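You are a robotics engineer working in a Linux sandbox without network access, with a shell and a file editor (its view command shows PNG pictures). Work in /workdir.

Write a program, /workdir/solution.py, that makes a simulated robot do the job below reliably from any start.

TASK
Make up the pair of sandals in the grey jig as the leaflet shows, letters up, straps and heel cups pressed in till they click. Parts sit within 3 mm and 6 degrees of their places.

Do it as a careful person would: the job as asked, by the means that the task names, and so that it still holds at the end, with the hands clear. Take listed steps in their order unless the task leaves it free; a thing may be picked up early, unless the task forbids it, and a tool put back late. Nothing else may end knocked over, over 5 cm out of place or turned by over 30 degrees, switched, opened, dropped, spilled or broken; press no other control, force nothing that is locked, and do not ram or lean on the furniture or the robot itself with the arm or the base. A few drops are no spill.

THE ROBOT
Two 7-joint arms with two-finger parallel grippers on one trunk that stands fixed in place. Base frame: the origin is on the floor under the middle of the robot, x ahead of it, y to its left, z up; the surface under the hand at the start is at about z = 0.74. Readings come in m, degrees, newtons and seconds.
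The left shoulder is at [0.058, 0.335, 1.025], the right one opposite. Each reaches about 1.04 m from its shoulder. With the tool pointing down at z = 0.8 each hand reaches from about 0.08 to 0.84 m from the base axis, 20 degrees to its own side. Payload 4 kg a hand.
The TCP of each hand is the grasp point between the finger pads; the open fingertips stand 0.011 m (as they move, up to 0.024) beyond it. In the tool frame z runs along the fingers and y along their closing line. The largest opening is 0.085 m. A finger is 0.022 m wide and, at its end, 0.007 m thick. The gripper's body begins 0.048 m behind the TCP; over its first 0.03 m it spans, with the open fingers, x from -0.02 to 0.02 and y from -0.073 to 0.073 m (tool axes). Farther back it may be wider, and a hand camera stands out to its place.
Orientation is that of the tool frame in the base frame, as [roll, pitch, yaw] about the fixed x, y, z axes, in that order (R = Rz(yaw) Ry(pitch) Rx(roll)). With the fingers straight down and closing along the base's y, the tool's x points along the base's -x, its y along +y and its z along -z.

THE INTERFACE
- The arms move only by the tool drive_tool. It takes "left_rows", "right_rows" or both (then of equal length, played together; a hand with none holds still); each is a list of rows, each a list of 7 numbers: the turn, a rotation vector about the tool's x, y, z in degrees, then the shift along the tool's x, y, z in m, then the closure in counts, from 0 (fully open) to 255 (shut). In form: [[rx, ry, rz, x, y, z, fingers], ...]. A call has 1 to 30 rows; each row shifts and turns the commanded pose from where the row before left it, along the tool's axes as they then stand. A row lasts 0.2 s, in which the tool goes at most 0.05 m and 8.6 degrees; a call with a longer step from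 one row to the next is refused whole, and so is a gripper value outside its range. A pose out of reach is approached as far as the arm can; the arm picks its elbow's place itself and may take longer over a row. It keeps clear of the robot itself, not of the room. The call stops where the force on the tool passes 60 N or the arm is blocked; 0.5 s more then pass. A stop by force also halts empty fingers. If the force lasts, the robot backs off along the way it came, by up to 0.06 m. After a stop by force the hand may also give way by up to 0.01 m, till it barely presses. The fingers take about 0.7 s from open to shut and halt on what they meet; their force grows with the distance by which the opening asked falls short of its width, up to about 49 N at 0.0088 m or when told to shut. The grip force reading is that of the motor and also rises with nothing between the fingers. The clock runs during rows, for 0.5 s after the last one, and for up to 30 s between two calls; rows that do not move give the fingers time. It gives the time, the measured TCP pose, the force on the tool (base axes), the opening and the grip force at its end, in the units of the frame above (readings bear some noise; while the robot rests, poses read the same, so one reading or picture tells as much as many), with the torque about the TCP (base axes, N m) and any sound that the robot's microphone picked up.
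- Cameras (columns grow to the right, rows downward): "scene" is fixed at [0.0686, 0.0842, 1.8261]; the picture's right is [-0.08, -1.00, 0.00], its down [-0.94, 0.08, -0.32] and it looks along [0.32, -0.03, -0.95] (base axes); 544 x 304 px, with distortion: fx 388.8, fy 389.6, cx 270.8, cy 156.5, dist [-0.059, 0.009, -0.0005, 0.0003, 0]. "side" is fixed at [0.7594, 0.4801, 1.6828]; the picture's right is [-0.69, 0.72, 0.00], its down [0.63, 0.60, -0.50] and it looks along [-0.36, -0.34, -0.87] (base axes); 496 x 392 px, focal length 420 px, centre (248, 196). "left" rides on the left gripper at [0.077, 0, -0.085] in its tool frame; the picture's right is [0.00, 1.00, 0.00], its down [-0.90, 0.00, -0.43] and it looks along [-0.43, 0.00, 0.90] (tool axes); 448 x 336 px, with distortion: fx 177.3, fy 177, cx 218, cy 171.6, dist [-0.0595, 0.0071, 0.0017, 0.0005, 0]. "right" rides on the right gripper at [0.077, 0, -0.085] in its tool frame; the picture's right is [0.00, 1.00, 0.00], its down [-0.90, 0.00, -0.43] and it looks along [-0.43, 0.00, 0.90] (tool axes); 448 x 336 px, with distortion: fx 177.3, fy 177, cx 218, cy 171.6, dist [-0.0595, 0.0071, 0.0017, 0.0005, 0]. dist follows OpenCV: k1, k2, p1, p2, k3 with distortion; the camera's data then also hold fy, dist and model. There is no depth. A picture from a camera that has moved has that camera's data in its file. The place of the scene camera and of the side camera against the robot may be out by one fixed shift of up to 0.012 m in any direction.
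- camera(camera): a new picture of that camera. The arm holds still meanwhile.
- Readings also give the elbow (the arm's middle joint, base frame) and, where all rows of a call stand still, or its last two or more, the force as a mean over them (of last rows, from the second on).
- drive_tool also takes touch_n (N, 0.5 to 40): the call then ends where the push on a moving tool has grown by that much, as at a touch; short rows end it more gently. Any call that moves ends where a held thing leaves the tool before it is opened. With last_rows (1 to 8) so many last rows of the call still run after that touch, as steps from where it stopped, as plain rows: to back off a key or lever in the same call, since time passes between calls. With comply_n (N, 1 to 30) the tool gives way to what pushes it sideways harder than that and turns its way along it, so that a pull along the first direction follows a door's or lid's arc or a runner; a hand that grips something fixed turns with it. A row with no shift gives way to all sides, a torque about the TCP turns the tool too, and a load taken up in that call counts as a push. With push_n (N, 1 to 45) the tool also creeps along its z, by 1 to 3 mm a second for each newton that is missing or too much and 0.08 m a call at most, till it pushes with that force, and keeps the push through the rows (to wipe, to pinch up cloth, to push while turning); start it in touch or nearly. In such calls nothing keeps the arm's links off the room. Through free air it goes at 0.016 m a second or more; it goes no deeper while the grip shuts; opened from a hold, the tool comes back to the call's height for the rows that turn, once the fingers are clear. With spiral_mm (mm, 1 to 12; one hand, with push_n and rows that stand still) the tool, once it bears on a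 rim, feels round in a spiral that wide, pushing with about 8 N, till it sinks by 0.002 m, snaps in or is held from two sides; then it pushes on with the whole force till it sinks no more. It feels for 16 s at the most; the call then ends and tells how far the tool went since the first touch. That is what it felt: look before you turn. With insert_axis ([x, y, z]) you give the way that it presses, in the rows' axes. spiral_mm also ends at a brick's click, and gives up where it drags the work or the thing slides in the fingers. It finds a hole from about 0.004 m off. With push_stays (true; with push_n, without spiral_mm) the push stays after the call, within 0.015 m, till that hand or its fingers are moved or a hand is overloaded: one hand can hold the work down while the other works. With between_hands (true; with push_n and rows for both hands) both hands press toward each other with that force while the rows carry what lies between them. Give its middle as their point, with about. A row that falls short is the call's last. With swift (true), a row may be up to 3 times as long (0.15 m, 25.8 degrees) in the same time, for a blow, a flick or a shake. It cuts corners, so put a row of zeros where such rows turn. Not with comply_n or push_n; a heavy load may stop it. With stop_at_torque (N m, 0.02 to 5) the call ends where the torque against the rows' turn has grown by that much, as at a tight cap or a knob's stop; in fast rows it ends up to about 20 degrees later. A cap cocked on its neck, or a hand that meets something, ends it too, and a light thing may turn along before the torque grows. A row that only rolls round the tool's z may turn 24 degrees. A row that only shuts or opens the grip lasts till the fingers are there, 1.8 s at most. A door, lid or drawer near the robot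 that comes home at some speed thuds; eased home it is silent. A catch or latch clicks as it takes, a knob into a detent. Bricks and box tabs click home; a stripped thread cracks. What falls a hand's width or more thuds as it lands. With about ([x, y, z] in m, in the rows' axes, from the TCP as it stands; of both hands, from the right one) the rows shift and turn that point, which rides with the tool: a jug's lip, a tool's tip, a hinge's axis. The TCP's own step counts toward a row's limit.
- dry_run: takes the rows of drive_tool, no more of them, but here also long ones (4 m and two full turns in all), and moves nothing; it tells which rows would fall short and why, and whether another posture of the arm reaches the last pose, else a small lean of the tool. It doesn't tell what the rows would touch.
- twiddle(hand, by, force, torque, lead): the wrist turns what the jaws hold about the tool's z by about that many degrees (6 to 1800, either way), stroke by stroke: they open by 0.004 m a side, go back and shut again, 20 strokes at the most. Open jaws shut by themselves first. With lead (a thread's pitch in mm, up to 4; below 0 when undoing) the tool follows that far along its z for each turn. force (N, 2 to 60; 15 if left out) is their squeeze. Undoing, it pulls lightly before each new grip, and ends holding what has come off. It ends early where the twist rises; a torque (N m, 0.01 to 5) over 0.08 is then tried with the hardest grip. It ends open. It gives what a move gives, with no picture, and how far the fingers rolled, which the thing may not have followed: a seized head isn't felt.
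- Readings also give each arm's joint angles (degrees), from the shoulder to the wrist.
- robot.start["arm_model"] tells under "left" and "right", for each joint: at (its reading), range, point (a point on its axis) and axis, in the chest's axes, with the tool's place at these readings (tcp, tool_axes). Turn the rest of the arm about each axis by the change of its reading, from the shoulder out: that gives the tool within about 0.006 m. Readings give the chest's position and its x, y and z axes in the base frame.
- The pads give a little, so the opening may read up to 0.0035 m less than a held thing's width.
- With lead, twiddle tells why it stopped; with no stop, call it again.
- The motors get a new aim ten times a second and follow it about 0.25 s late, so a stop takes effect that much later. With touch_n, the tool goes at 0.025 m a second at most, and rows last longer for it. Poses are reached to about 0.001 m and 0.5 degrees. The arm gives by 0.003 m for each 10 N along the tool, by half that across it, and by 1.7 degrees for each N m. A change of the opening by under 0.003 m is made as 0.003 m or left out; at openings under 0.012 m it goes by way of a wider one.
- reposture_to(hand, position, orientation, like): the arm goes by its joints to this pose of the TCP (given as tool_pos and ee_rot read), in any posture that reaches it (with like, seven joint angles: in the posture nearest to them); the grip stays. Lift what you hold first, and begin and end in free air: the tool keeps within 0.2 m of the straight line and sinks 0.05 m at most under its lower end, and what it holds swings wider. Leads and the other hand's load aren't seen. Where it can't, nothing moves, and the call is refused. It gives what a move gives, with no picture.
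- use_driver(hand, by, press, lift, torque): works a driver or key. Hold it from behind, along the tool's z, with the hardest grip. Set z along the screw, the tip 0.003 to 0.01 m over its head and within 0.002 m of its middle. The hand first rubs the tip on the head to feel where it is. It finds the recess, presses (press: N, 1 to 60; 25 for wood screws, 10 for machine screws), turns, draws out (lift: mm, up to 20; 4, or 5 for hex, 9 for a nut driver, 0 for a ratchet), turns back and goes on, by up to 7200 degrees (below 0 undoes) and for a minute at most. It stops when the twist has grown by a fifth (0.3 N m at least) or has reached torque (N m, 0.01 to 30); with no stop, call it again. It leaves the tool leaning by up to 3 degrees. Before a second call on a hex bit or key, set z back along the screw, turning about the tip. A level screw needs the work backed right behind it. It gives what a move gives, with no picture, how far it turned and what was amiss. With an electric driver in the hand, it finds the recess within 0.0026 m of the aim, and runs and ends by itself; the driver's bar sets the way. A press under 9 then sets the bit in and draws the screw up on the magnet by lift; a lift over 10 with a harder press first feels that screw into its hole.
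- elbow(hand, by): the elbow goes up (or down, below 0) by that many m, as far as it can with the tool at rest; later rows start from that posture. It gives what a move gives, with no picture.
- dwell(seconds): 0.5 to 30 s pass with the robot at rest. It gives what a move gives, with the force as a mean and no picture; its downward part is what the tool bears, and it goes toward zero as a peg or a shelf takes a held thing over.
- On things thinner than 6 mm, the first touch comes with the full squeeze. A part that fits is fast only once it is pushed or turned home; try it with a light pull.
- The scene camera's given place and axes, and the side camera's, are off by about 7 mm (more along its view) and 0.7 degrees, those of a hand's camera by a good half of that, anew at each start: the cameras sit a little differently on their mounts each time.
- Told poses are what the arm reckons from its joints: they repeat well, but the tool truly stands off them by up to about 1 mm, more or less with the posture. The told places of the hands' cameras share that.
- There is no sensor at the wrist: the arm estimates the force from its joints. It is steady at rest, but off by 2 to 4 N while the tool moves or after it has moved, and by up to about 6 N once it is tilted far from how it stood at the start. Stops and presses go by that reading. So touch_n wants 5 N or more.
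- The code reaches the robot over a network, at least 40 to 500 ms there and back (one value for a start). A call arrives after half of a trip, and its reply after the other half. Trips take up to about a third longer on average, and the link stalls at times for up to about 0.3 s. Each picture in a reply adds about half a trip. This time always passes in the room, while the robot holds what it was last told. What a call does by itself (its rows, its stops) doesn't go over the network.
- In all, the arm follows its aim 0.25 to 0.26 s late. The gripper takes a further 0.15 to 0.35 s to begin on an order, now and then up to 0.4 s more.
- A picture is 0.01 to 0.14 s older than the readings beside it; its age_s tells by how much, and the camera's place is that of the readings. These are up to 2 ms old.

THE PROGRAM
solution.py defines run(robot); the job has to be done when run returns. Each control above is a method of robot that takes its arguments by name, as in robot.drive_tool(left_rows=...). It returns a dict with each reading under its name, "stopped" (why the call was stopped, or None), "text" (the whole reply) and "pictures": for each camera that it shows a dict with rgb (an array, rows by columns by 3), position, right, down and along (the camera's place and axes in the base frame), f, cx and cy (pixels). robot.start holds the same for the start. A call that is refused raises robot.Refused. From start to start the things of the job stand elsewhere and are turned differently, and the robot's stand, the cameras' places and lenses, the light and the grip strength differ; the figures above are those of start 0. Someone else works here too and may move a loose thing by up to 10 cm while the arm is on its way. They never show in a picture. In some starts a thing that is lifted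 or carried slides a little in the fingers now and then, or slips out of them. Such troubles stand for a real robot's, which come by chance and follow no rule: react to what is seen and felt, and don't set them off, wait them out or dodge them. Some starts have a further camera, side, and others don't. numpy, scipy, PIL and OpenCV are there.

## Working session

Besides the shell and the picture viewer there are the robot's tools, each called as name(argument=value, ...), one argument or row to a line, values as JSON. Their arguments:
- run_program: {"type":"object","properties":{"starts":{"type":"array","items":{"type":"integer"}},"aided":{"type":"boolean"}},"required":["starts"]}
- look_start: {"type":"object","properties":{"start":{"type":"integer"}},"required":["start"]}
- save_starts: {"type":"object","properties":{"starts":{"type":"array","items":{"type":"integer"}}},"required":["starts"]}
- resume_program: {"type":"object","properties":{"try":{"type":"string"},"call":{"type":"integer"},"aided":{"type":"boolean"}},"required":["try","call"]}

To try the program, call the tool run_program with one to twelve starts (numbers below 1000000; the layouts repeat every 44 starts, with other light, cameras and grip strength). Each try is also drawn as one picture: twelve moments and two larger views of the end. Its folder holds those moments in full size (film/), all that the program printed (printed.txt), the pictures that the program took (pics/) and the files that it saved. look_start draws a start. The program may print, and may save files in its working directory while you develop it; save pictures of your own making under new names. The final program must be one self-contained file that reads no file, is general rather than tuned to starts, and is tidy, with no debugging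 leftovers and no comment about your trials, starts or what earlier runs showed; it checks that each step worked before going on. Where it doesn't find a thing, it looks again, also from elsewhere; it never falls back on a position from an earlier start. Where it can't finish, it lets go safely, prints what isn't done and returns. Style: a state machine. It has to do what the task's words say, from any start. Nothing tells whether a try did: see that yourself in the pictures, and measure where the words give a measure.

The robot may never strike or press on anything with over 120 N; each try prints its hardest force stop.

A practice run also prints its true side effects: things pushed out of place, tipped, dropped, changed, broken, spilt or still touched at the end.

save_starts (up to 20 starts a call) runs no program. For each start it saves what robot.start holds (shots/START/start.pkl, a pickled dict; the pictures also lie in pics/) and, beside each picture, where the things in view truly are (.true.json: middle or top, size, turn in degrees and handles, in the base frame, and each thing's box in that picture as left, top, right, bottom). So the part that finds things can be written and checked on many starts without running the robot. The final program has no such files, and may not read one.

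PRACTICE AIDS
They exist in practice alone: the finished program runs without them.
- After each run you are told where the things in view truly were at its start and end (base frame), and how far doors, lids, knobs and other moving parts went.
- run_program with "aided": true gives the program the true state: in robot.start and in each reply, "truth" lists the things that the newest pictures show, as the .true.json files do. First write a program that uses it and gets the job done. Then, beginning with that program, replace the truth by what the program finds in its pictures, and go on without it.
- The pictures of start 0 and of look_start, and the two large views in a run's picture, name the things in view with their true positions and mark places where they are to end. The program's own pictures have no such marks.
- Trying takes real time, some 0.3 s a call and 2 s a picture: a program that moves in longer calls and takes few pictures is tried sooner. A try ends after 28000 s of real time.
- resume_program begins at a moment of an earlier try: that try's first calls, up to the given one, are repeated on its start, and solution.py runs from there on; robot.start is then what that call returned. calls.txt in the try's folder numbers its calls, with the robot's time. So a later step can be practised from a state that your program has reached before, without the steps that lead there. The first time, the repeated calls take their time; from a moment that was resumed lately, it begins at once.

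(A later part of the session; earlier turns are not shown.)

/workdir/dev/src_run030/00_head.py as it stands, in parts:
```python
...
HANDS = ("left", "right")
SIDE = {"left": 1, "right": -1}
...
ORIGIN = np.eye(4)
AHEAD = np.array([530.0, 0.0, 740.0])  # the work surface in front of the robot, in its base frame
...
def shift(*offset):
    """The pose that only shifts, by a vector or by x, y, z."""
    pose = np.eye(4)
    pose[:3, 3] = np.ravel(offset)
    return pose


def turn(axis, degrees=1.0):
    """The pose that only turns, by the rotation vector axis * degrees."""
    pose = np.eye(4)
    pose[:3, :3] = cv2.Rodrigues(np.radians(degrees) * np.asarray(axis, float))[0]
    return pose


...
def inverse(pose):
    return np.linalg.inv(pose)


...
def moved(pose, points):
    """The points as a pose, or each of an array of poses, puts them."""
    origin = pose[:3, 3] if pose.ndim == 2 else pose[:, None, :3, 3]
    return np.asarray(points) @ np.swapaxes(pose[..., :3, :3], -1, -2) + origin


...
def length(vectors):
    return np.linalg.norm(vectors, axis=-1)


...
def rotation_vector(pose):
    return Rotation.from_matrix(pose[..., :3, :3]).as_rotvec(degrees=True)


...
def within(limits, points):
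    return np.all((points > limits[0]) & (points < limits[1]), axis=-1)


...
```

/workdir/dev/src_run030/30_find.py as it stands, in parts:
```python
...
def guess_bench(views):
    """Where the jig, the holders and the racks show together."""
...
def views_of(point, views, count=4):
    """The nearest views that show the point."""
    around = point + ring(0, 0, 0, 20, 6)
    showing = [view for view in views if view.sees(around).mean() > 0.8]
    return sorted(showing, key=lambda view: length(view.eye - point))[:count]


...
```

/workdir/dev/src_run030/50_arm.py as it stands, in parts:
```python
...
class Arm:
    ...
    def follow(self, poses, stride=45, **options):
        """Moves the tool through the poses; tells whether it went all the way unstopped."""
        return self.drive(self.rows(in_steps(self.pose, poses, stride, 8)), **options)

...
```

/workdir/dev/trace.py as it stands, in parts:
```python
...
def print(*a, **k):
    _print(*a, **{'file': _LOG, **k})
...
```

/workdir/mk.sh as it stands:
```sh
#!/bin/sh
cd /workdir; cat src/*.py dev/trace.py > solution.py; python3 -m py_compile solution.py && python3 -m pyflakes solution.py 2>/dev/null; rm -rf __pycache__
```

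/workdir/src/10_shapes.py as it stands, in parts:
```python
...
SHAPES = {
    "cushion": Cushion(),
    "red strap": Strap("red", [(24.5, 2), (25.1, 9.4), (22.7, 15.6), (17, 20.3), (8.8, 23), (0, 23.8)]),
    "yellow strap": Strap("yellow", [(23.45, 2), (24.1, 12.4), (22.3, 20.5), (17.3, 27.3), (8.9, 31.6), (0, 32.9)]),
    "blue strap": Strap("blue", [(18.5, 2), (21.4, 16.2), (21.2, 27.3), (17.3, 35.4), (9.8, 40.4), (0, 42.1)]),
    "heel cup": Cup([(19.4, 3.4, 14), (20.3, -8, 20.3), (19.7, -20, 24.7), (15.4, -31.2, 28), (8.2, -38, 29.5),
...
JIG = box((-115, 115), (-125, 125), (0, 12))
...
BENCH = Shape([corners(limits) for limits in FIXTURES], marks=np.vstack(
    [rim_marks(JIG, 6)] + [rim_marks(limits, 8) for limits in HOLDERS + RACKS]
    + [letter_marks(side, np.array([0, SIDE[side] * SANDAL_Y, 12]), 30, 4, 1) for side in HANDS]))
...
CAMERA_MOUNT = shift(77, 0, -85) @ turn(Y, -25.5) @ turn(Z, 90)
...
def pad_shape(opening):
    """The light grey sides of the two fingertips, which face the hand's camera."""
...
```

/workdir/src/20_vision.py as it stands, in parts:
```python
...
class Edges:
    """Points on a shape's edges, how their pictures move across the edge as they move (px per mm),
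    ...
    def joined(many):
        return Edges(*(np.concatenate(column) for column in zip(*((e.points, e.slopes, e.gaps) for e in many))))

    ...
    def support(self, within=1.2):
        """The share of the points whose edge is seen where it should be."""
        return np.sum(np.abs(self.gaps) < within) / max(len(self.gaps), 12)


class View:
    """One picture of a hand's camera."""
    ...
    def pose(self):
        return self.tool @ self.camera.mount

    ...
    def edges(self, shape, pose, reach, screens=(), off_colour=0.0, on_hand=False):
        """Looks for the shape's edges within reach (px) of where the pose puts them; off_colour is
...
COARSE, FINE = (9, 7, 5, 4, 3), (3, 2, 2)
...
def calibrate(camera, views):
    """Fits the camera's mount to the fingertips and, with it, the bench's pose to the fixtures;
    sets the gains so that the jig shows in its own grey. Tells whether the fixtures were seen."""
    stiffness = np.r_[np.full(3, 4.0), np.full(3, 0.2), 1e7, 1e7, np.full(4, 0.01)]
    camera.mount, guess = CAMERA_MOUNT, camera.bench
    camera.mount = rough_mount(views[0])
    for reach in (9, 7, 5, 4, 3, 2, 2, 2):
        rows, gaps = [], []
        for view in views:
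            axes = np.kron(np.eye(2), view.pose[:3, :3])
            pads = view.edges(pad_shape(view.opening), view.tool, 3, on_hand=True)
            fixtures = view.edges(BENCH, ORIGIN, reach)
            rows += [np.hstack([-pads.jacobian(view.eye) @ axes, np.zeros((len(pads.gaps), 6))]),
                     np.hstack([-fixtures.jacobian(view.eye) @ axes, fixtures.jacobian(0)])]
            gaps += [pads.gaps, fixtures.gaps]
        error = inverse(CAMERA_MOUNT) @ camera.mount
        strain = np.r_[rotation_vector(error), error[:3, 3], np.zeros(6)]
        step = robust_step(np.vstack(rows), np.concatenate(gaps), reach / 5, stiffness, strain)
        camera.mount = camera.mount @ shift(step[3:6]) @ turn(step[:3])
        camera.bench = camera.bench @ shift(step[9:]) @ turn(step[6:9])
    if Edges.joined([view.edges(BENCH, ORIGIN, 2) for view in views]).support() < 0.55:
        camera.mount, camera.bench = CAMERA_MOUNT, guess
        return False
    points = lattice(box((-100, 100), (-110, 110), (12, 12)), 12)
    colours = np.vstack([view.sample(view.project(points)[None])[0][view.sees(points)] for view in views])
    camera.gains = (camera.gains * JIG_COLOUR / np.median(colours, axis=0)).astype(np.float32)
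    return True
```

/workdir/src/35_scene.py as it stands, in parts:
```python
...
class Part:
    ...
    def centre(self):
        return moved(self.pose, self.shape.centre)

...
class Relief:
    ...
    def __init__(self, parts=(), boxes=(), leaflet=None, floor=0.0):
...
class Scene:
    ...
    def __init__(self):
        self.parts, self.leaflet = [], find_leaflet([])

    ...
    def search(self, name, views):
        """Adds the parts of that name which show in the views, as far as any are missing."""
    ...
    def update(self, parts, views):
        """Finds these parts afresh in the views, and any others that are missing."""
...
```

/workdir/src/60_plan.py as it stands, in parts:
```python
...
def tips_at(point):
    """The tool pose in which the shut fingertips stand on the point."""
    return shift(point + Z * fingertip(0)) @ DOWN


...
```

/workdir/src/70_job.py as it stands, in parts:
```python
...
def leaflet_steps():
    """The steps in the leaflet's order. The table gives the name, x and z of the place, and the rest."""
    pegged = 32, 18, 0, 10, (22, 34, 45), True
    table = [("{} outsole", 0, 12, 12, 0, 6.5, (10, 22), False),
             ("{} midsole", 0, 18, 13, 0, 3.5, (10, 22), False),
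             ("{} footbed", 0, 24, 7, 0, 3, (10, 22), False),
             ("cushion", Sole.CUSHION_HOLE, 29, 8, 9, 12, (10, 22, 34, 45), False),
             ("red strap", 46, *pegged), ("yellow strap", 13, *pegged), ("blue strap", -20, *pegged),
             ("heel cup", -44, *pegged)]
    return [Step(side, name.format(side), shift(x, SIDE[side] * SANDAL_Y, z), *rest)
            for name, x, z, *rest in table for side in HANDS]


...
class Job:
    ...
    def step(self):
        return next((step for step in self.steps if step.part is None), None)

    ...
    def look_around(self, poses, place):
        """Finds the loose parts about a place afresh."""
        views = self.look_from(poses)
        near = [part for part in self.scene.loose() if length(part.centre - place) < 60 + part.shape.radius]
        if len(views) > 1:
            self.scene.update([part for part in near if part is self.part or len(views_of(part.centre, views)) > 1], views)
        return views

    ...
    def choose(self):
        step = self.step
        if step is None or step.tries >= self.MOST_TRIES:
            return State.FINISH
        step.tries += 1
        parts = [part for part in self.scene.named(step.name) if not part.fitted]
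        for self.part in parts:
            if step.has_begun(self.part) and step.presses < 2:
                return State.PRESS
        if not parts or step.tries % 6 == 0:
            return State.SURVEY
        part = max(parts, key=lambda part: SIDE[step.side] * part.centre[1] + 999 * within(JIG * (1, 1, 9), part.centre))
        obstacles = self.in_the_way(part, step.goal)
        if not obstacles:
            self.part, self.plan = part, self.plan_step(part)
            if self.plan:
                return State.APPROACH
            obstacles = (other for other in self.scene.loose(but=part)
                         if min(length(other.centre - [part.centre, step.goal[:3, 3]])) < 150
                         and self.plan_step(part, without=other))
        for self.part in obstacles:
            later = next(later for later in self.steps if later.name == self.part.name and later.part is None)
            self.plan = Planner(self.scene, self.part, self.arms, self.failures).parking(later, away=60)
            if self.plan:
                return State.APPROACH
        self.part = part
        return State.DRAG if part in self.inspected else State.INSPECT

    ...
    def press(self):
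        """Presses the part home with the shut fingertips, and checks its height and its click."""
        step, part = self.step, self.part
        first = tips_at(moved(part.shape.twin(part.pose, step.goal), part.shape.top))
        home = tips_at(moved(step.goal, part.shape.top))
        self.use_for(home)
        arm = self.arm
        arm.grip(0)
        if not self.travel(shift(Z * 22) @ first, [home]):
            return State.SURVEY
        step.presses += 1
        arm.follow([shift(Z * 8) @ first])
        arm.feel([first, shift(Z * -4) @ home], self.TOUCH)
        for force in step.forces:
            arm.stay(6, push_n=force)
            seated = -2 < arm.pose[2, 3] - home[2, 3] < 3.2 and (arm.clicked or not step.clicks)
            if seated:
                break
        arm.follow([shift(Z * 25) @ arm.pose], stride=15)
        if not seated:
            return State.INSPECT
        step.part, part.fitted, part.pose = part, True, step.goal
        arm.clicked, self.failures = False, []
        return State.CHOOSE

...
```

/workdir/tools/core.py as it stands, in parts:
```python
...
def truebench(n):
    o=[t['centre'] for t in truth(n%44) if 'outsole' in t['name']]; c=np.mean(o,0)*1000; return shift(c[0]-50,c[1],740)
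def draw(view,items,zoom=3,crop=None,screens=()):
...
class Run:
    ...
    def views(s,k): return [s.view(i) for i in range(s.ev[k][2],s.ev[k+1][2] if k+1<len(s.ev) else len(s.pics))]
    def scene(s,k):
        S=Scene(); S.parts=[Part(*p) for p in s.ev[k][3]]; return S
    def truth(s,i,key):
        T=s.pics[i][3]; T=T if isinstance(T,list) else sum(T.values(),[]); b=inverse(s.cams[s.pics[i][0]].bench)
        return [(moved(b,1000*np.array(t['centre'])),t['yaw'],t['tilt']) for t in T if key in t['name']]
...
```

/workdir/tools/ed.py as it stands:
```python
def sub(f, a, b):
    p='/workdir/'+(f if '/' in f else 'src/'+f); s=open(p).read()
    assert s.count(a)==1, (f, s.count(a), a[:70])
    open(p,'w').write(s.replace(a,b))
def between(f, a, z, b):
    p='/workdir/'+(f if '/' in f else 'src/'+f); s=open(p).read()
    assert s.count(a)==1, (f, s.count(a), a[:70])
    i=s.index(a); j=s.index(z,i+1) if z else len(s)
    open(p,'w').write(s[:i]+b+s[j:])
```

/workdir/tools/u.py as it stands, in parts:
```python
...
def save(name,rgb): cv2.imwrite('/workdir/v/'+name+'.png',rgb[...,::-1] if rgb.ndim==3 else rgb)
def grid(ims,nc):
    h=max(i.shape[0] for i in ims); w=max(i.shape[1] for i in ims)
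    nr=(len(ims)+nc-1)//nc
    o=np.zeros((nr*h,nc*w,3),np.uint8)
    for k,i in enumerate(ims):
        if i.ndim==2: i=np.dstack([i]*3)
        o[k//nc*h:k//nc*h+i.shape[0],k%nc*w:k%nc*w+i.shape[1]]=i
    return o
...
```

```bash
cd /workdir; awk '/#94 /{f=1} f' runs/033_start34/log.txt | grep -v " pic " | sed -E 's/ j7 -?[0-9]+//' | head -90 | cut -c1-190
```

```text
     #94 427s l dr5  [ -3.7 221.1  80. ] t1 h1 w85.1 g0 F[ 1. -2.  1.]  
     #97 429s l dr4  [ 48.7 175.9  64.3] t0 h1 w85.1 g0 F[ 1. -0.  1.]  
  refit left midsole True sup 0.98 n3 moved 5.0/1 -> [ 23.8 173.4  23.1] r[0.9 0.4 5.6] err [-0.9  0.3 -0.2]
     #99 432s l dr4  [ 48.1 176.7  64. ] t0 h1 w81.2 g0 F[ 1. -1.  1.]  
     #101 434s l dr3  [ 52.1 175.4  67.5] t1 h0 w81.2 g0 F[ 1. -0.  0.]  
  plan FIT left midsole left c0.3 w68+12 d1.0 [ 51.8 176.   37.5] t1 h1 > [28.  62.  33.6] t0 h-5
PICK [midsole of the left sandal] left midsole [ 23.8 173.4  23.1] r[0.9 0.4 5.6]
     #103 435s l dr1  [ 52.  175.3  63. ] t1 h0 w81.2 g0 F[ 0. -1.  1.]  
     #104 437s l dr5 {'touch_n': 10.0} [ 51.8 176.1  49.9] t1 h1 w81.2 g0 F[ 0. -1.  0.]  
     #105 439s l dr5 {'touch_n': 10.0} [ 51.8 176.5  37.3] t1 h1 w81.2 g0 F[ 2. -2.  0.]  
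     #106 441s l dr4  [ 51.8 176.5  37.8] t1 h1 w68.3 g37 F[ 1. -1.  1.]  
     #107 443s l dr4  [ 51.6 176.1  62.5] t1 h1 w68.3 g46 F[ 1. -1. -0.]  
CARRY [midsole of the left sandal] left midsole [ 23.8 173.4  23.1] r[0.9 0.4 5.6]
     #109 445s l dr5  [28.  62.1 55.3] t0 h-5 w68.3 g46 F[ 1. -0.  0.]  
ALIGN [midsole of the left sandal] left midsole [ 23.8 173.4  23.1] r[0.9 0.4 5.6]
  hold sup 0.98 slid [ 0.1 -0.1  0.1] rot [ 0.   0.1 -0.2] -> [ 0.3 61.5 40.4] r[-0.2 -0.   0.1] err [ 0.6 -0.5  0.1]
  goal off [ 1.5 -0.5  0.9] r[-0.  0. -0.]
     #111 446s l dr1  [29.4 61.3 50.8] t0 h-5 w68.3 g46 F[ 0. -1.  1.]  
  hold sup 0.97 slid [0. 0. 0.] rot [ 0.   0.1 -0. ] -> [ 1.4 61.9 36.2] r[ 0.2 -0.   0.1] err [-0.3 -0.2 -0.1]
  goal off [ 1.4 -0.4  0.8] r[-0.  0.  0.]
     #113 448s l dr1  [29.8 62.  50.8] t0 h-5 w68.3 g46 F[ 1. -0.  1.]  
LOWER [midsole of the left sandal] left midsole [ 1.4 61.9 36.2] r[ 0.2 -0.   0.1]
     #114 449s l dr1 {'touch_n': 10.0} [29.7 61.5 48.6] t0 h-5 w68.3 g46 F[ 1. -1.  0.]  
     #115 451s l dr5 {'touch_n': 10.0} [30.4 62.1 36.7] t1 h-5 w67.9 g46 F[ 3. -1.  6.]  
RELEASE [midsole of the left sandal] left midsole [ 1.4 61.9 36.2] r[ 0.2 -0.   0.1]
     #116 454s l dr6  [30.2 62.1 36.3] t1 h-5 w80.1 g0 F[ 0. -1.  0.]  
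     #117 456s l dr3  [28.3 61.2 63.8] t0 h-5 w80.1 g0 F[ 0. -1. -0.]  
INSPECT [midsole of the left sandal] left midsole [ 2.5 62.1 21.5] r[ 0.1 -0.5  0.2]
     #119 458s l dr5  [-56.9 108.1  79.5] t0 h-0 w80.1 g0 F[ 0. -1. -1.]  
     #120 459s l dr2  [-56.9 107.8  79.4] t0 h-0 w85.1 g0 F[ 0. -1. -1.]  
     #123 462s l dr5  [-57.7  16.5  79.1] t0 h-0 w85.1 g0 F[-1. -0.  0.]  
     #126 465s l dr4  [-8.2 63.3 79.9] t0 h0 w85.1 g0 F[0. 0. 1.]  
  refit left midsole True sup 0.99 n3 moved 1.6/1 -> [ 1.9 61.4 20.2] r[0.6 0.6 0.6] err [-0.8  0.3 -1. ]
CHOOSE [midsole of the left sandal] 
PRESS [midsole of the left sandal] left midsole [ 1.9 61.4 20.2] r[0.6 0.6 0.6]
     #128 468s l dr4  [-7.5 63.2 80.1] t0 h0 w0.0 g26 F[ 1.  0. -0.]  
     #130 470s l dr3  [15.7 61.  69.4] t0 h0 w0.0 g26 F[ 0. -0.  0.]  
     #131 471s l dr1  [16.3 61.6 56.9] t0 h0 w0.0 g26 F[ 0. -1.  1.]  
     #132 472s l dr3 {'touch_n': 10.0} [16.6 61.1 50.2] t0 h-0 w0.0 g26 F[-1. -1.  4.]  
     #133 474s l dr3 {'touch_n': 10.0} [16.3 61.2 50.3] t0 h0 w0.0 g30 F[ 1. -1.  0.] stopped in row 3 (left hand): TOUCH; the commanded pose now  
     #134 476s l dr6 {'push_n': 10} [16.3 61.2 50.2] t0 h0 w0.0 g37 F[-2.  1.  9.]  
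     #135 478s l dr6 {'push_n': 22} [16.4 61.2 50.2] t0 h0 w0.0 g37 F[-6.  4. 22.]  
     #136 479s l dr2  [16.2 61.  60.5] t0 h0 w0.0 g26 F[ 2. -2. -1.]  
INSPECT [midsole of the left sandal] left midsole [ 1.9 61.4 20.2] r[0.6 0.6 0.6]
     #138 481s l dr4  [-57.3 107.   78.8] t0 h0 w0.0 g26 F[ 1. -1.  1.]  
     #139 483s l dr2  [-57.4 106.9  78.7] t0 h0 w85.1 g0 F[ 1. -1.  1.]  
     #142 486s l dr5  [-58.4  16.8  78. ] t0 h0 w85.1 g0 F[ 0. -1.  1.]  
     #145 488s l dr4  [-7.6 61.  77.5] t0 h0 w85.1 g0 F[ 1. -2. -0.]  
  refit left midsole True sup 0.99 n3 moved 0.7/0 -> [ 1.9 61.2 20.9] r[0.8 0.4 0.6] err [-0.8  0.1 -0.4]
CHOOSE [midsole of the left sandal] 
PRESS [midsole of the left sandal] left midsole [ 1.9 61.2 20.9] r[0.8 0.4 0.6]
     #147 492s l dr4  [-7.9 60.8 78.1] t0 h-0 w0.0 g36 F[ 1. -2. -0.]  
     #149 493s l dr3  [15.5 61.5 70.6] t1 h0 w0.0 g36 F[ 1. -1. -0.]  
     #150 494s l dr1  [16.2 61.3 57.6] t0 h0 w0.0 g36 F[ 1. -1.  0.]  
     #151 496s l dr3 {'touch_n': 10.0} [16.5 60.7 50.2] t0 h0 w0.0 g37 F[-0. -1.  3.]  
     #152 498s l dr3 {'touch_n': 10.0} [16.3 60.9 50.3] t0 h-0 w0.0 g36 F[ 0. -0.  2.] stopped in row 3 (left hand): TOUCH; the commanded pose now  
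     #153 500s l dr6 {'push_n': 10} [16.6 60.7 50.2] t0 h-0 w0.0 g37 F[-2.  2. 11.]  
     #154 502s l dr6 {'push_n': 22} [16.6 60.7 50.2] t0 h-0 w0.0 g38 F[-5.  5. 22.]  
     #155 503s l dr2  [16.6 61.2 62. ] t0 h0 w0.0 g36 F[ 1. -2. -0.]  
INSPECT [midsole of the left sandal] left midsole [ 1.9 61.2 20.9] r[0.8 0.4 0.6]
     #157 505s l dr4  [-57.8 106.1  79.4] t0 h-0 w0.0 g36 F[ 1. -1. -0.]  
     #158 507s l dr2  [-58.  106.2  79.3] t0 h-0 w85.1 g0 F[ 1. -1. -0.]  
     #161 510s l dr5  [-57.9  15.6  79.1] t0 h-0 w85.1 g0 F[ 1. -1.  0.]  
     #164 512s l dr4  [-8.  62.2 78.8] t0 h0 w85.1 g0 F[ 0. -1.  1.]  
  refit left midsole True sup 0.99 n3 moved 0.2/0 -> [ 2.1 61.2 20.8] r[0.8 0.5 0.6] err [-0.6  0.  -0.5]
CHOOSE [midsole of the left sandal] 
SURVEY [midsole of the left sandal] left midsole [ 2.1 61.2 20.8] r[0.8 0.5 0.6]
     #167 518s l dr18  [-118.   539.5  136.4] t0 h-40 w85.1 g0 F[ 1. -1.  0.]  
     #170 521s l dr8  [-118.4  349.2  131.4] t0 h-40 w85.1 g0 F[ 1. -1.  0.]  
     #173 524s l dr8  [-119.2  159.9  129.6] t0 h-40 w85.1 g0 F[ 2. -1.  1.]  
     #176 528s l dr6  [ 45.6 160.4 117. ] t15 h-40 w85.1 g0 F[ 1. -0. -0.]  
     #179 531s l dr8  [ 45.  349.2 118.1] t15 h-40 w85.1 g0 F[1. 0. 0.]  
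     #182 534s l dr8  [ 44.5 539.4 131.9] t15 h-40 w85.1 g0 F[ 0. -1.  1.]  
     #185 538s l dr10  [-200.9  628.5  304.8] t0 h0 w85.1 g0 F[0. 0. 1.]  
     #186 539s l re0  [-201.9  628.   302. ] t0 h0 w85.1 g0 F[ 1. -2.  1.]  
     #188 542s r dr8  [-118.  -538.9  129.2] t0 h40 w85.1 g0 F[0. 1. 0.]  
     #191 545s r dr8  [-119.7 -349.8  130.4] t0 h40 w85.1 g0 F[ 0.  1. -1.]  
     #194 548s r dr8  [-118.6 -159.6  130. ] t0 h40 w85.1 g0 F[1. 2. 0.]  
     #197 551s r dr6  [  45.1 -159.4  117.8] t15 h40 w85.1 g0 F[ 1.  2. -2.]  
     #200 554s r dr8  [  45.  -350.   118.6] t15 h40 w85.1 g0 F[ 2.  2. -2.]  
     #203 558s r dr8  [  44.9 -539.7  117.8] t15 h40 w85.1 g0 F[ 1.  3. -2.]  
  refit right footbed True sup 0.95 n4 moved 0.5/0 -> [  46.9 -384.7   19.5] r[-0.  -0.1  4.2] err [ 0.2  0.5 -0.9]
  refit left footbed True sup 0.78 n3 moved 2.0/0 -> [ 52.4 394.   21.9] r[ 1.1  0.2 -0.4] err [3.7 0.3 1.5]
  refit right midsole True sup 1.00 n2 moved 1.1/0 -> [  50.  -292.1   19. ] r[-0.5  0.2 -0.1] err [ 0.4  0.2 -1.4]
  refit heel cup True sup 0.95 n2 moved 0.4/1 -> [-111.9 -365.1   22.1] r[  0.7   0.1 -89.8] err [ 0.3  0.6 -0.1]
  refit heel cup True sup 0.90 n2 moved 1.0/2 -> [-110.2  325.4   24.2] r[  1.1   0.6 -89.6] err [2.9 1.  2.2]
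  refit blue strap True sup 0.95 n1 moved 0.6/1 -> [-112.7 -280.8   22.4] r[  2.5   3.7 -90.2] err [-0.1  0.8 -0.2]
  refit blue strap True sup 0.85 n1 moved 1.5/1 -> [-110.4  278.    24.1] r[ 3.6 -1.4 89.5] err [ 3.  -0.2  1.4]
  refit yellow strap True sup 0.82 n2 moved 0.9/0 -> [-167.5 -177.8   15.6] r[ 50.6  61.4 -35.3] err [-0.   0.8 -0.1]
  refit yellow strap True sup 0.82 n3 moved 2.9/2 -> [-109.3  229.7   25.2] r[ 2.4 -4.4 90.2] err [3.6 0.5 2.9]
```

```bash
cd /workdir; sed -n 1,22p runs/033_start34/log.txt | cut -c1-150; tools/P <<'EOF'
ims=[]
for tag in ('030_start34','032_start34','033_start34'):
  r=Run(tag)
  for h in HANDS:
    c=r.cams[h]; e=inverse(CAMERA_MOUNT)@c.mount; vs=[v for v in r.views(0) if v.camera is c][-6:]
    print(tag,h,(c.bench-truebench(34))[:3,3],rotation_vector(c.bench)[2].round(2),'mount',rotation_vector(e),e[:3,3],[round(v.opening,1) for v in vs],[round(float(v.edges(pad_shape(v.opening),v.tool,2,on_hand=True).support(.7)),2) for v in vs])
    if h=='left': ims.append(draw(vs[2],[(pad_shape(vs[2].opening),vs[2].tool)],3)[150:600,230:1130])
save('a',grid([ims[0],ims[2]],1))
EOF
```

```text
FIND_BENCH [outsole of the left sandal] 
     #1 pic 0
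     #2 pic 1
     #3 274s l re0  [-200.5  539.4  298.8] t0 h0 w85.1 g0 F[ 1. -0. -0.] j7 21  
     #4 pic 2
     #5 276s r re0  [-200.3 -539.8  299.8] t0 h0 w0.0 g37 F[ 1.  0. -2.] j7 22  
     #6 pic 3
     #8 280s l dr8  [-137.4  448.8  150.3] t0 h0 w85.1 g0 F[ 1. -0. -0.] j7 -27  
     #9 pic 4
     #11 283s l dr8  [-136.3  259.8  151.2] t0 h0 w85.1 g0 F[0. 0. 0.] j7 -57  
     #12 pic 5
     #14 286s l dr8  [-137.3   70.5  149.4] t0 h0 w85.1 g0 F[ 1. -0. -1.] j7 -75  
     #15 pic 6
     #17 289s l dr6  [ 27.8  69.9 133.2] t15 h-0 w85.1 g0 F[0. 1. 1.] j7 -71  
     #18 pic 7
     #20 292s l dr8  [ 27.3 260.1 132.3] t15 h-0 w85.1 g0 F[ 0.  0. -1.] j7 -60  
     #21 pic 8
     #23 295s l dr8  [ 26.9 449.7 133.8] t15 h0 w85.1 g0 F[ 1. -1. -1.] j7 -36  
     #24 pic 9
     #26 299s l dr11  [-184.2  634.   299. ] t0 h-1 w85.1 g0 F[ 0. -1. -0.] j7 19  
     #27 300s l re0  [-184.2  634.   299. ] t0 h-1 w85.1 g0 F[ 1. -1.  0.] j7 20  
     #29 304s r dr6  [-136.6 -449.9  149.7] t0 h-0 w85.1 g0 F[2. 1. 0.] j7 3  
030_start34 left [-0.37 -0.31 -0.95] 0.03 mount [ 0.35  0.19 -0.16] [-0.02 -3.55 -4.02] [85.1, 85.1, 85.1, 85.1, 85.1, 85.1] [1.0, 1.0, 1.0, 1.0, 1.0, 1.0]
030_start34 right [ 0.74  0.29 -0.24] -0.07 mount [-0.05 -0.22 -0.28] [ 2.82  3.19 -5.63] [85.1, 85.1, 85.1, 85.1, 85.1, 85.1] [1.0, 1.0, 1.0, 1.0, 1.0, 1.0]
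032_start34 left [-3.92  1.36 -3.21] -0.02 mount [-0.09 -0.48  0.17] [ 1.6  -4.22 -3.87] [85.1, 85.1, 85.1, 85.1, 85.1, 85.1] [1.0, 0.99, 0.99, 1.0, 0.99, 1.0]
032_start34 right [ 0.75  0.28 -0.51] -0.05 mount [-0.   -0.14 -0.3 ] [ 2.65  3.28 -5.5 ] [85.1, 85.1, 85.1, 85.1, 85.1, 85.1] [1.0, 1.0, 1.0, 1.0, 1.0, 1.0]
033_start34 left [-3.71  0.83 -3.26] -0.0 mount [-0.08 -0.47  0.14] [ 1.53 -4.2  -3.88] [85.1, 85.1, 85.1, 85.1, 85.1, 85.1] [1.0, 0.99, 0.99, 1.0, 0.99, 1.0]
033_start34 right [ 0.8   0.36 -0.41] -0.07 mount [-0.01 -0.16 -0.28] [ 2.71  3.28 -5.51] [85.1, 85.1, 85.1, 85.1, 85.1, 85.1] [1.0, 1.0, 1.0, 1.0, 1.0, 1.0]
```

View /workdir/v/a.png

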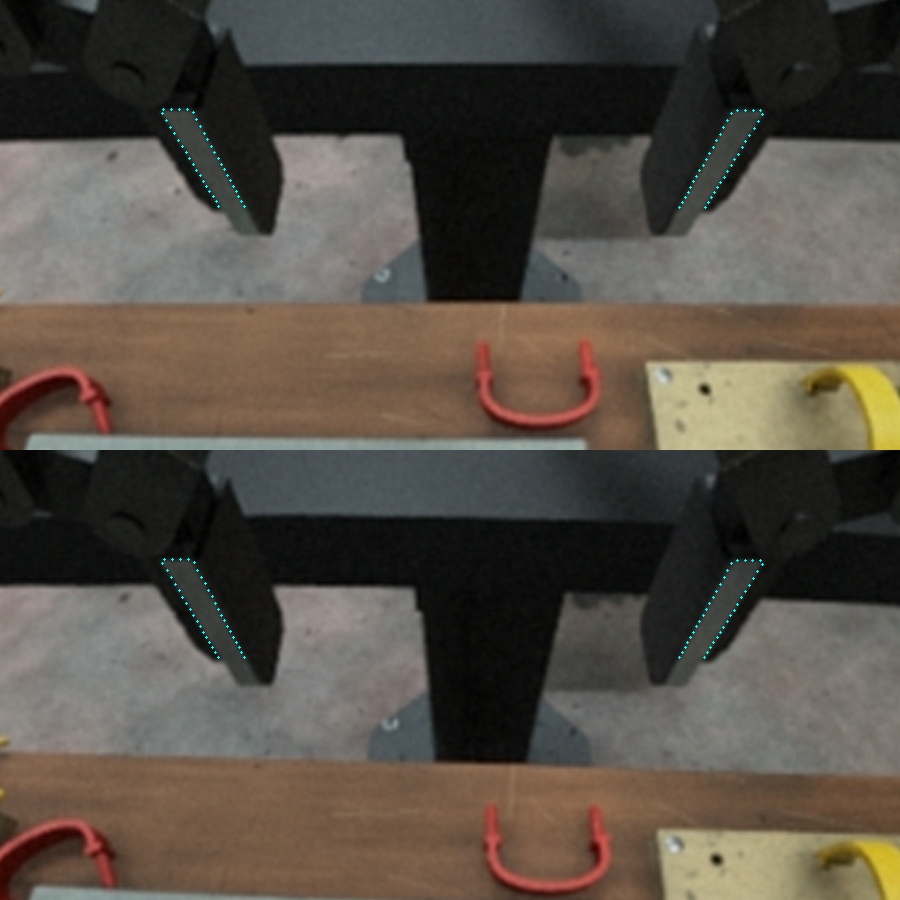

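```bash
cd /workdir; tools/P <<'EOF'
r=Run('033_start34'); c=r.cams['left']; vs=[v for v in r.views(0) if v.camera is c][-6:]
def rep():
    e=inverse(CAMERA_MOUNT)@c.mount
    print((c.bench-truebench(34))[:3,3],rotation_vector(c.bench)[2].round(2),'mount',rotation_vector(e),e[:3,3],[round(float(v.edges(BENCH,ORIGIN,2).support()),2) for v in vs])
rep()
for i in range(2): calibrate(c,vs); rep()
for cc in r.cams.values(): cc.__init__()
g=guess_bench(r.views(0)[:4]); print((shift(AHEAD)@g-truebench(34))[:3,3],rotation_vector(g))
for d in sorted(glob.glob('/workdir/runs/026_*')+glob.glob('/workdir/runs/029_*')+glob.glob('/workdir/runs/030_*')):
    r=Run(os.path.basename(d)); o=[]
    for h,c in r.cams.items():
        vs=[v for v in r.views(0) if v.camera is c][-6:]
        o+=[(c.bench-truebench(r.n))[:3,3].round(1),round(float(Edges.joined([v.edges(BENCH,ORIGIN,2) for v in vs]).support()),2)]
    for cc in r.cams.values(): cc.__init__()
    s=st(r.n); g=guess_bench([View(s['pictures'][h],r.cams[h],85) for h in HANDS]+r.views(0)[:2])
    print(r.n,*o,'guess',(shift(AHEAD)@g-truebench(r.n))[:2,3].round(),rotation_vector(g)[2].round(1))
EOF
```

```text
[-3.71  0.83 -3.26] -0.0 mount [-0.08 -0.47  0.14] [ 1.53 -4.2  -3.88] [0.8, 0.49, 0.55, 0.67, 0.62, 0.66]
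[-0.08  0.17 -0.12] 0.05 mount [ 0.3   0.27 -0.2 ] [-0.22 -3.62 -4.05] [0.86, 0.75, 0.72, 0.73, 0.6, 0.62]
[-0.07  0.17 -0.1 ] 0.05 mount [ 0.3   0.27 -0.2 ] [-0.22 -3.62 -4.06] [0.86, 0.75, 0.72, 0.72, 0.6, 0.62]
[-5.  0.  0.] [0.  0.  1.5]
15 [-0.2  0.5 -0.5] 0.82 [0.5 0.4 0.3] 0.82 guess [0. 5.] 0.0
16 [ 1.  -0.  -0.2] 0.8 [ 1.3 -0.   0.1] 0.82 guess [ 0. -0.] 0.0
17 [ 1.5 -0.1 -0.5] 0.8 [1.1 0.7 0.6] 0.81 guess [0. 0.] 0.0
25 [-1.  -0.5 -0.8] 0.81 [0.3 0.2 0. ] 0.83 guess [0. 0.] 0.0
27 [ 1.8 -0.9  0.1] 0.76 [ 0.3 -0.3 -0.2] 0.79 guess [0. 0.] 0.0
28 [ 1.4  0.4 -0.5] 0.81 [0.9 0.6 0.3] 0.8 guess [5. 0.] 0.0
3 [ 2.   0.4 -0.6] 0.82 [ 2.   0.6 -0.3] 0.78 guess [-5. -5.] 0.0
36 [ 0.5  0.8 -0.7] 0.81 [1.4 0.6 0.1] 0.78 guess [ 0. 10.] 0.0
5 [-0.4 -0.7 -0.1] 0.78 [0.3 0.5 0.1] 0.79 guess [0. 0.] 0.0
6 [ 1.  -0.4 -0.6] 0.82 [ 0.6  0.2 -0.4] 0.78 guess [0. 0.] 0.0
7 [ 0.4 -0.3 -0.4] 0.82 [0.1 1.1 0. ] 0.81 guess [-5. -0.] 0.0
8 [ 0.1  0.5 -0.3] 0.82 [0.4 0.1 0.1] 0.79 guess [0. 0.] 0.0
10 [-0.3  0.7 -1.6] 0.85 [0.2 0.6 0.3] 0.79 guess [5. 5.] 0.0
11 [-0.1  0.1 -0.5] 0.81 [-0.2 -0.2 -0.5] 0.78 guess [0. 5.] 0.0
13 [-0.3 -0.2 -0.8] 0.79 [0.4 0.2 0.2] 0.81 guess [ 0. -0.] 1.5
18 [-0.7 -0.7 -1.6] 0.82 [0.5 0.3 0.2] 0.83 guess [-5.  0.] 0.0
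19 [-0.7 -0.2 -0.5] 0.83 [0.4 0.3 0.1] 0.81 guess [0. 0.] 0.0
20 [ 0.3 -1.6 -0.7] 0.84 [ 0.5 -0.3  0.1] 0.82 guess [0. 0.] 0.0
21 [-0.1  0.9 -0.6] 0.82 [0.6 0.3 0.4] 0.79 guess [ 0. -0.] 0.0
26 [ 0.8  1.3 -0.7] 0.81 [0.6 1.2 0.1] 0.78 guess [0. 0.] 0.0
29 [-0.2  0.3 -0.5] 0.81 [0.3 0.1 0.7] 0.8 guess [0. 0.] 0.0
9 [ 0.3 -0.1 -0.4] 0.85 [0.3 1.1 0.4] 0.81 guess [ 0. -0.] 0.0
30 [-0.2  1.3 -0.7] 0.8 [0.7 0.3 0.1] 0.81 guess [-5. -5.] 0.0
31 [ 0.5 -1.  -0.7] 0.78 [ 0.5  0.  -0.1] 0.84 guess [-5.  0.] 0.0
33 [ 0.1  1.1 -0.5] 0.78 [0.9 0.  0.4] 0.81 guess [0. 0.] 0.0
34 [-0.4 -0.3 -1. ] 0.82 [ 0.7  0.3 -0.2] 0.78 guess [0. 0.] 0.0
35 [ 1.5 -1.2 -0.2] 0.82 [0.7 1.  0.7] 0.82 guess [0. 0.] 0.0
37 [-0.3 -0.6 -0.6] 0.78 [0.7 0.3 0.3] 0.8 guess [0. 0.] 0.0
```

```bash
cd /workdir/tools; cat > c2.py <<'EOF'
from core import *
g=np.random.default_rng(0); E=[]; t=time.time()
for d in sorted(glob.glob('/workdir/runs/029_*')+glob.glob('/workdir/runs/030_*')+glob.glob('/workdir/runs/033_*')):
    r=Run(os.path.basename(d))
    for h,c in r.cams.items():
        vs=[v for v in r.views(0) if v.camera is c][-6:]; calibrate(c,vs); b=c.bench
        for i in range(2):
            c.bench=b@shift(*g.uniform(-12,12,2),0)@turn(Z,g.uniform(-2,2)); ok=calibrate(c,vs); E.append(length((c.bench-b)[:3,3]) if ok else -1)
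E=np.array(E); print(len(E),'rejected',(E<0).sum(),np.sort(E)[-12:],time.time()-t)
EOF
python3 c2.py
python3 - <<'EOF'
from ed import *
sub('20_vision.py','''    for reach in (9, 7, 5, 4, 3, 2, 2, 2):
        rows''','''    for reach in (16, 14, 12, 12, 10, 10) + COARSE + COARSE[2:] + FINE:
        stiffness[:3] = 1e4 if reach > 9 else 4
        rows''')
sub('20_vision.py','''    stiffness = np.r_[np.full(3, 4.0), np.full(3, 0.2), 1e7, 1e7, np.full(4, 0.01)]
''','')
sub('20_vision.py','''        stiffness[:3] = 1e4 if reach > 9 else 4
''','''        stiffness = np.r_[np.full(3, 1e4 if reach > 9 else 4), np.full(3, 0.2), 1e7, 1e7, np.full(4, 0.01)]
''')
EOF
python3 c2.py
```

```text
68 rejected 16 [0.02 0.03 0.03 0.03 0.13 0.2  0.29 0.64 1.94 2.57 2.86 9.33] 52.97546935081482
68 rejected 0 [0.02 0.03 0.03 0.03 0.03 0.03 0.03 0.03 0.03 0.04 0.04 0.04] 78.09611010551453
```

```bash
cd /workdir; tools/S 030_start37 "cushion r" 34 | grep -v " pic " | tail -17 | cut -c1-170; tools/P <<'EOF'
import re
r=Run('030_start37'); last=None
for i in range(len(r.pics)):
    T=[t for t in r.truth(i,'cushion') if length(t[0][:2]-(-63,-62))<10]
    if T and (last is None or length(T[0][0]-last[0])>1.2 or abs(T[0][2]-last[2])>1): last=T[0]; print(i,last,[e[:2] for e in r.ev if e[2]<=i][-1])
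D={}
steps=leaflet_steps()
for d in sorted(glob.glob('/workdir/runs/026_*')+glob.glob('/workdir/runs/029_*')+glob.glob('/workdir/runs/030_*')):
    Z_={}
    for l in open(d+'/log.txt'):
        m=re.match(r'PRESS \[(.*?)\]',l)
        if m: cur=m.group(1)
        m=re.search(r"push_n': (\d+)\} \[(.*?)\]",l)
        if m: Z_[cur]=float(m.group(2).split()[2]),int(m.group(1))
    for s in steps:
        if str(s) in Z_: D.setdefault(s.name.split(' ')[-1] if 'strap' not in s.name else s.name,[]).append(Z_[str(s)][0]-tips_at(moved(s.goal,SHAPES[s.name].top))[2,3])
for k,v in D.items(): print(k,len(v),np.sort(v)[:3],np.median(v).round(1),np.sort(v)[-4:])
EOF
```

```text
 #496 558s r dr4 [-110.1 -341.4 38.8] t2 h62 w22.3 g40 F[1. 0. 2.] 
 #497 559s r dr4 [-110.5 -341.5 64.4] t2 h62 w22.3 g40 F[1. 1. 2.] 
 #499 563s r dr11 [-63.7 -62.4 65.2] t0 h75 w22.3 g40 F[1. 1. 1.] 
 hold sup 0.60 slid [-0.1 0.2 -0.1] rot [0. 0. -0.] -> [-63.8 -61.6 47.4] r[0.4 -0.4 15.2] err [-0. 0.7 0.7]
 goal off [-1.3 0.6 0. ] r[0. -0. -0.1]
 #501 564s r dr1 [-64. -62.2 59.7] t1 h75 w22.3 g40 F[1. 1. 1.] 
 hold sup 0.57 slid [-0. 0. -0.] rot [0. -0. -0.] -> [-63.9 -62.1 41.3] r[-0.1 0.3 14.7] err [-0.2 1.2 0.7]
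 goal off [-1.2 0.2 -0.2] r[0. -0. -0.3]
 #503 565s r dr1 [-64.4 -62.3 60.5] t0 h75 w22.3 g40 F[1. 1. 2.] 
 #504 566s r dr1 {T10.0} [-63.8 -62. 58.6] t1 h75 w22.3 g40 F[2. 1. 2.] 
 #505 566s r dr1 {T10.0} [-64.9 -62.6 55.5] t0 h75 w22.3 g40 F[2. 0. 1.] 
 #506 567s r dr1 [-64.7 -62.2 55.3] t0 h75 w22.3 g40 F[1. 0. 1.] 
RELEASE
 #507 570s r dr6 [-64.5 -62.3 55.4] t0 h75 w34.4 g0 F[1. 0. 1.] 
 #508 571s r dr3 [-64. -62.2 85.4] t0 h75 w34.4 g0 F[2. 1. 0.] 
INSPECT [cushion r] cushion [-64.5 -61.7 37.2] r[0.1 -0. 14.7]
 #510 574s r dr14 [-124.4 -16.4 93.1] t0 h0 w34.4 g0 F[2. 1. 1.] 
87 (array([-63.71, -62.27,  46.66]), -96.0, 4) ('hold', 500)
88 (array([-63.71, -63.27,  40.66]), -97.0, 4) ('hold', 502)
89 (array([-64.71, -62.27,  35.66]), -97.0, 1) ('inspect', 508)
92 (array([-62.78, -60.36,  31.55]), -96.0, 0) ('approach', 526)
106 (array([-63.71, -61.27,  30.66]), -96.0, 0) ('approach', 608)
114 (array([-62.78, -60.36,  31.55]), -96.0, 0) ('approach', 659)
153 (array([-63.71, -61.27,  30.66]), -96.0, 0) ('approach', 857)
161 (array([-62.78, -61.36,  31.55]), -96.0, 0) ('approach', 908)
169 (array([-63.71, -62.27,  30.66]), -96.0, 0) ('approach', 959)
187 (array([-62.78, -60.36,  31.55]), -96.0, 0) ('survey', 1027)
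199 (array([-63.71, -61.27,  30.66]), -96.0, 0) ('survey', 1067)
219 (array([-62.78, -60.36,  31.55]), -96.0, 0) ('survey', 1145)
231 (array([-63.71, -61.27,  30.66]), -96.0, 0) ('survey', 1184)
243 (array([-62.78, -60.36,  31.55]), -96.0, 0) ('survey', 1223)
255 (array([-63.71, -61.27,  30.66]), -96.0, 0) ('survey', 1262)
267 (array([-62.78, -60.36,  31.55]), -96.0, 0) ('survey', 1301)
279 (array([-63.71, -61.27,  30.66]), -96.0, 0) ('survey', 1340)
291 (array([-62.78, -60.36,  31.55]), -96.0, 0) ('survey', 1379)
303 (array([-63.71, -61.27,  30.66]), -96.0, 0) ('survey', 1418)
315 (array([-62.78, -60.36,  31.55]), -96.0, 0) ('survey', 1457)
327 (array([-63.71, -61.27,  30.66]), -96.0, 0) ('survey', 1496)
339 (array([-62.78, -60.36,  31.55]), -96.0, 0) ('survey', 1535)
351 (array([-63.71, -61.27,  30.66]), -96.0, 0) ('survey', 1574)
363 (array([-62.78, -60.36,  31.55]), -96.0, 0) ('survey', 1613)
375 (array([-63.71, -61.27,  30.66]), -96.0, 0) ('survey', 1652)
387 (array([-62.78, -60.36,  31.55]), -96.0, 0) ('survey', 1691)
399 (array([-63.71, -61.27,  30.66]), -96.0, 0) ('survey', 1730)
411 (array([-62.78, -60.36,  31.55]), -96.0, 0) ('survey', 1769)
outsole 56 [0.36 0.36 0.56] 1.3 [1.66 1.76 1.96 2.06]
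midsole 54 [0.36 0.66 0.66] 1.1 [1.66 1.76 1.76 1.86]
footbed 54 [0.46 0.46 0.56] 1.2 [1.56 1.86 1.96 2.76]
cushion 53 [0.76 0.76 0.86] 1.5 [2.06 2.26 2.96 3.06]
red strap 52 [0.36 0.36 0.36] 1.2 [1.66 1.76 1.76 2.06]
yellow strap 52 [0.36 0.36 0.36] 1.0 [1.46 1.56 1.66 1.86]
blue strap 51 [0.16 0.26 0.36] 0.9 [1.16 1.26 1.26 1.36]
cup 50 [0.06 0.16 0.26] 0.9 [1.56 1.56 1.76 1.96]
```

```bash
cd /workdir; grep -n "PRESS\|push_n" runs/030_start37/log.txt | sed -E 's/ j7 -?[0-9]+//; s/ t[0-9]+ h.*F\[/ F[/' | cut -c1-120 | head -24; tools/P <<'EOF'
r=Run('030_start37')
for key in ('right sandal outsole','right sandal midsole','right sandal footbed','left sandal midsole','left sandal footbed','red strap'):
  last=None
  for i in range(0,200):
    if r.pics[i][0]!='right': continue
    T=[t for t in r.truth(i,key) if abs(abs(t[0][1])-62)<5 and (t[0][1]<0 or 'left' in key)]
    if T and (last is None or length(T[0][0]-last[0])>0.8 or abs(T[0][2]-last[2])>0.5): last=T[0]; print(key,i,last)
EOF
```

```text
106:PRESS [outsole of the left sandal] left outsole [ 0.6 62.  10.9] r[ 0.1 -0.3  0.1]
112:     #117 148s l dr6 {'push_n': 10} [15.2 62.2 41.5] F[ 3.  2. 11.]  
163:PRESS [outsole of the right sandal] right outsole [  0.4 -62.2  12.2] r[-0.1 -0.2 -0.7]
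169:     #166 199s r dr6 {'push_n': 10} [ 14.4 -61.4  41.2] F[-0. -0. 10.]  
217:PRESS [midsole of the left sandal] left midsole [-0.  62.6 18.4] r[-0.2  0.  -0. ]
223:     #214 250s l dr6 {'push_n': 10} [15.2 63.1 47.5] F[-1.  3. 10.]  
342:PRESS [midsole of the right sandal] right midsole [ -0.9 -62.1  18.3] r[-0.1 -0.1 -0.2]
348:     #326 369s r dr6 {'push_n': 10} [ 13.9 -62.1  47.2] F[-1. -0. 12.]  
399:PRESS [footbed of the left sandal] left footbed [-0.6 61.9 24.1] r[-0.  -0.1  0.6]
405:     #376 421s l dr6 {'push_n': 10} [13.5 62.1 55.5] F[-2.  2. 11.]  
456:PRESS [footbed of the right sandal] right footbed [ -0.7 -62.4  24.2] r[-0.  -0.1  0.1]
462:     #426 475s r dr6 {'push_n': 10} [ 14.1 -62.5  55.1] F[ 0. -1. 10.]  
510:PRESS [cushion of the left sandal] cushion [-63.8  61.3  33.7] r[  4.9 -10.5  -1.1]
516:     #474 530s l dr6 {'push_n': 10} [-64.3  61.1  57.9] F[-1.  2. 11.]  
569:PRESS [cushion of the right sandal] cushion [-63.7 -62.6  35.8] r[ 0.2  1.9 54.1]
575:     #525 590s r dr6 {'push_n': 10} [-62.6 -62.1  59.3] F[-1. -0. 10.]  
661:PRESS [red strap of the left sandal] red strap [45.6 62.1 34.2] r[  -1.6   -1.5 -179.4]
667:     #607 688s l dr6 {'push_n': 22} [46.4 62.2 80.6] F[-5.  4. 23.]  heard: snap
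719:PRESS [red strap of the right sandal] red strap [ 45.7 -62.3  33.9] r[0.6 0.7 0.4]
725:     #657 744s r dr6 {'push_n': 22} [ 47.5 -61.1  81.6] F[-3. -3. 23.]  
726:     #658 746s r dr6 {'push_n': 34} [ 47.1 -61.7  80.4] F[-8. -7. 34.]  heard: snap
993:PRESS [yellow strap of the left sandal] yellow strap [13.5 62.5 34. ] r[  1.1   0.6 179.8]
999:     #856 961s l dr6 {'push_n': 22} [14.2 62.2 89.8] F[-5.  2. 23.]  heard: snap
1051:PRESS [yellow strap of the right sandal] yellow strap [ 12.3 -62.2  34.4] r[1.3 1.2 0.5]
right sandal outsole 29 (array([ -2.71, -62.27,  41.66]), 0.0, 0)
right sandal outsole 30 (array([ -0.71, -62.27,  36.66]), 0.0, 0)
right sandal outsole 31 (array([ -0.71, -62.27,  21.66]), -1.0, 0)
right sandal outsole 58 (array([ -1.71, -62.27,  21.66]), 0.0, 0)
right sandal outsole 111 (array([ -0.71, -62.27,  21.66]), 0.0, 0)
right sandal midsole 50 (array([ -0.71, -61.27,  28.66]), 1.0, 6)
right sandal midsole 56 (array([ -1.71, -62.27,  40.66]), 0.0, 0)
right sandal midsole 57 (array([ -0.71, -62.27,  37.66]), 0.0, 0)
right sandal midsole 58 (array([ -1.71, -62.27,  20.66]), 0.0, 0)
right sandal midsole 111 (array([ -0.71, -62.27,  20.66]), 0.0, 0)
right sandal footbed 72 (array([  0.29, -62.27,  44.66]), 0.0, 1)
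right sandal footbed 73 (array([ -0.71, -62.27,  38.66]), 0.0, 1)
right sandal footbed 74 (array([ -1.71, -62.27,  27.66]), 0.0, 0)
right sandal footbed 106 (array([ -0.71, -62.27,  27.66]), 0.0, 0)
left sandal midsole 41 (array([-0.71, 62.73, 20.66]), 0.0, 0)
left sandal midsole 69 (array([-0.71, 61.73, 20.66]), 0.0, 0)
left sandal midsole 153 (array([ 0.29, 62.73, 20.66]), -1.0, 0)
left sandal footbed 69 (array([-1.71, 61.73, 27.66]), 1.0, 0)
left sandal footbed 84 (array([-0.71, 61.73, 27.66]), 1.0, 0)
left sandal footbed 153 (array([ 0.29, 61.73, 27.66]), 0.0, 0)
left sandal footbed 169 (array([ 0.29, 62.73, 27.66]), 0.0, 0)
red strap 109 (array([ 44.29, -61.27,  61.66]), -180.0, 2)
red strap 110 (array([ 45.29, -62.27,  57.66]), -180.0, 1)
red strap 111 (array([ 45.29, -62.27,  36.66]), -179.0, 0)
red strap 153 (array([ 45.29, -62.27,  35.66]), -180.0, 0)
```

```bash
cd /workdir/tools; python3 - <<'EOF'
from ed import *
sub('70_job.py','''            seated = -2 < arm.pose[2, 3] - home[2, 3] < 3.2 and (arm.clicked or not step.clicks)
            if seated:
                break
        arm.follow([shift(Z * 25) @ arm.pose], stride=15)
        if not seated:
''','''            excess, latched = arm.pose[2, 3] - home[2, 3], arm.clicked or not step.clicks
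            if latched and excess < 2.2:
                break
        arm.follow([shift(Z * 25) @ arm.pose], stride=15)
        if not (latched and -2 < excess < 3.2):
''')
sub('70_job.py','(10, 22, 34, 45), False)','(18, 30, 45), False)')
sub('70_job.py','''            self.scene.update([part for part in near if part is self.part or len(views_of(part.centre, views)) > 1], views)
''','''            shown = [part for part in near if part is self.part or len(views_of(part.centre, views)) > 1]
            self.scene.update(shown, views)
''')
sub('70_job.py','''        part = max(parts, key=lambda part: SIDE[step.side] * part.centre[1] + 999 * within(JIG * (1, 1, 9), part.centre))
''','''        part = max(parts, key=lambda part: (within(JIG[:, :2], part.centre[:2]), SIDE[step.side] * part.centre[1]))
''')
EOF
cd ..; cat src/*.py > /tmp/f.py; awk 'length>120{print FILENAME": "FNR": "$0}' src/*.py; python3 - <<'EOF'
import re,ast,collections
s=open('/tmp/f.py').read(); c=collections.Counter(re.findall(r'[A-Za-z_]\w*',s)); t=ast.parse(s)
names=set()
for n in ast.walk(t):
    if isinstance(n,(ast.FunctionDef,ast.ClassDef)): names.add(n.name)
    elif isinstance(n,ast.Name) and isinstance(n.ctx,ast.Store): names.add(n.id)
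    elif isinstance(n,ast.Attribute) and isinstance(n.ctx,ast.Store): names.add(n.attr)
print([n for n in names if c[n]<2])
EOF
python3 -m pyflakes /tmp/f.py
```

```text
['lay_aside', 'inspect', 'finish', 'choose', 'carry', 'align', 'approach', 'press', 'SANDAL_TOP', '__str__', 'pick', 'find_bench']
python3.13: No module named pyflakes
```

```bash
cd /workdir; sed -i '/^SANDAL_TOP/d' src/10_shapes.py; ./mk.sh; tail -3 solution.py | cut -c1-100; rm -rf dev/src_run034; cp -r src dev/src_run034
```

```text
    finally:
        _print('LEFT:', job.step, 'pics', len(_PICS), 'time', robot.t, 'cpu', round(_time.process_ti
        _pickle.dump((_PICS, _EV, {a.hand: a.camera.__dict__ for a in job.arms}), open('dump.pkl', '
```

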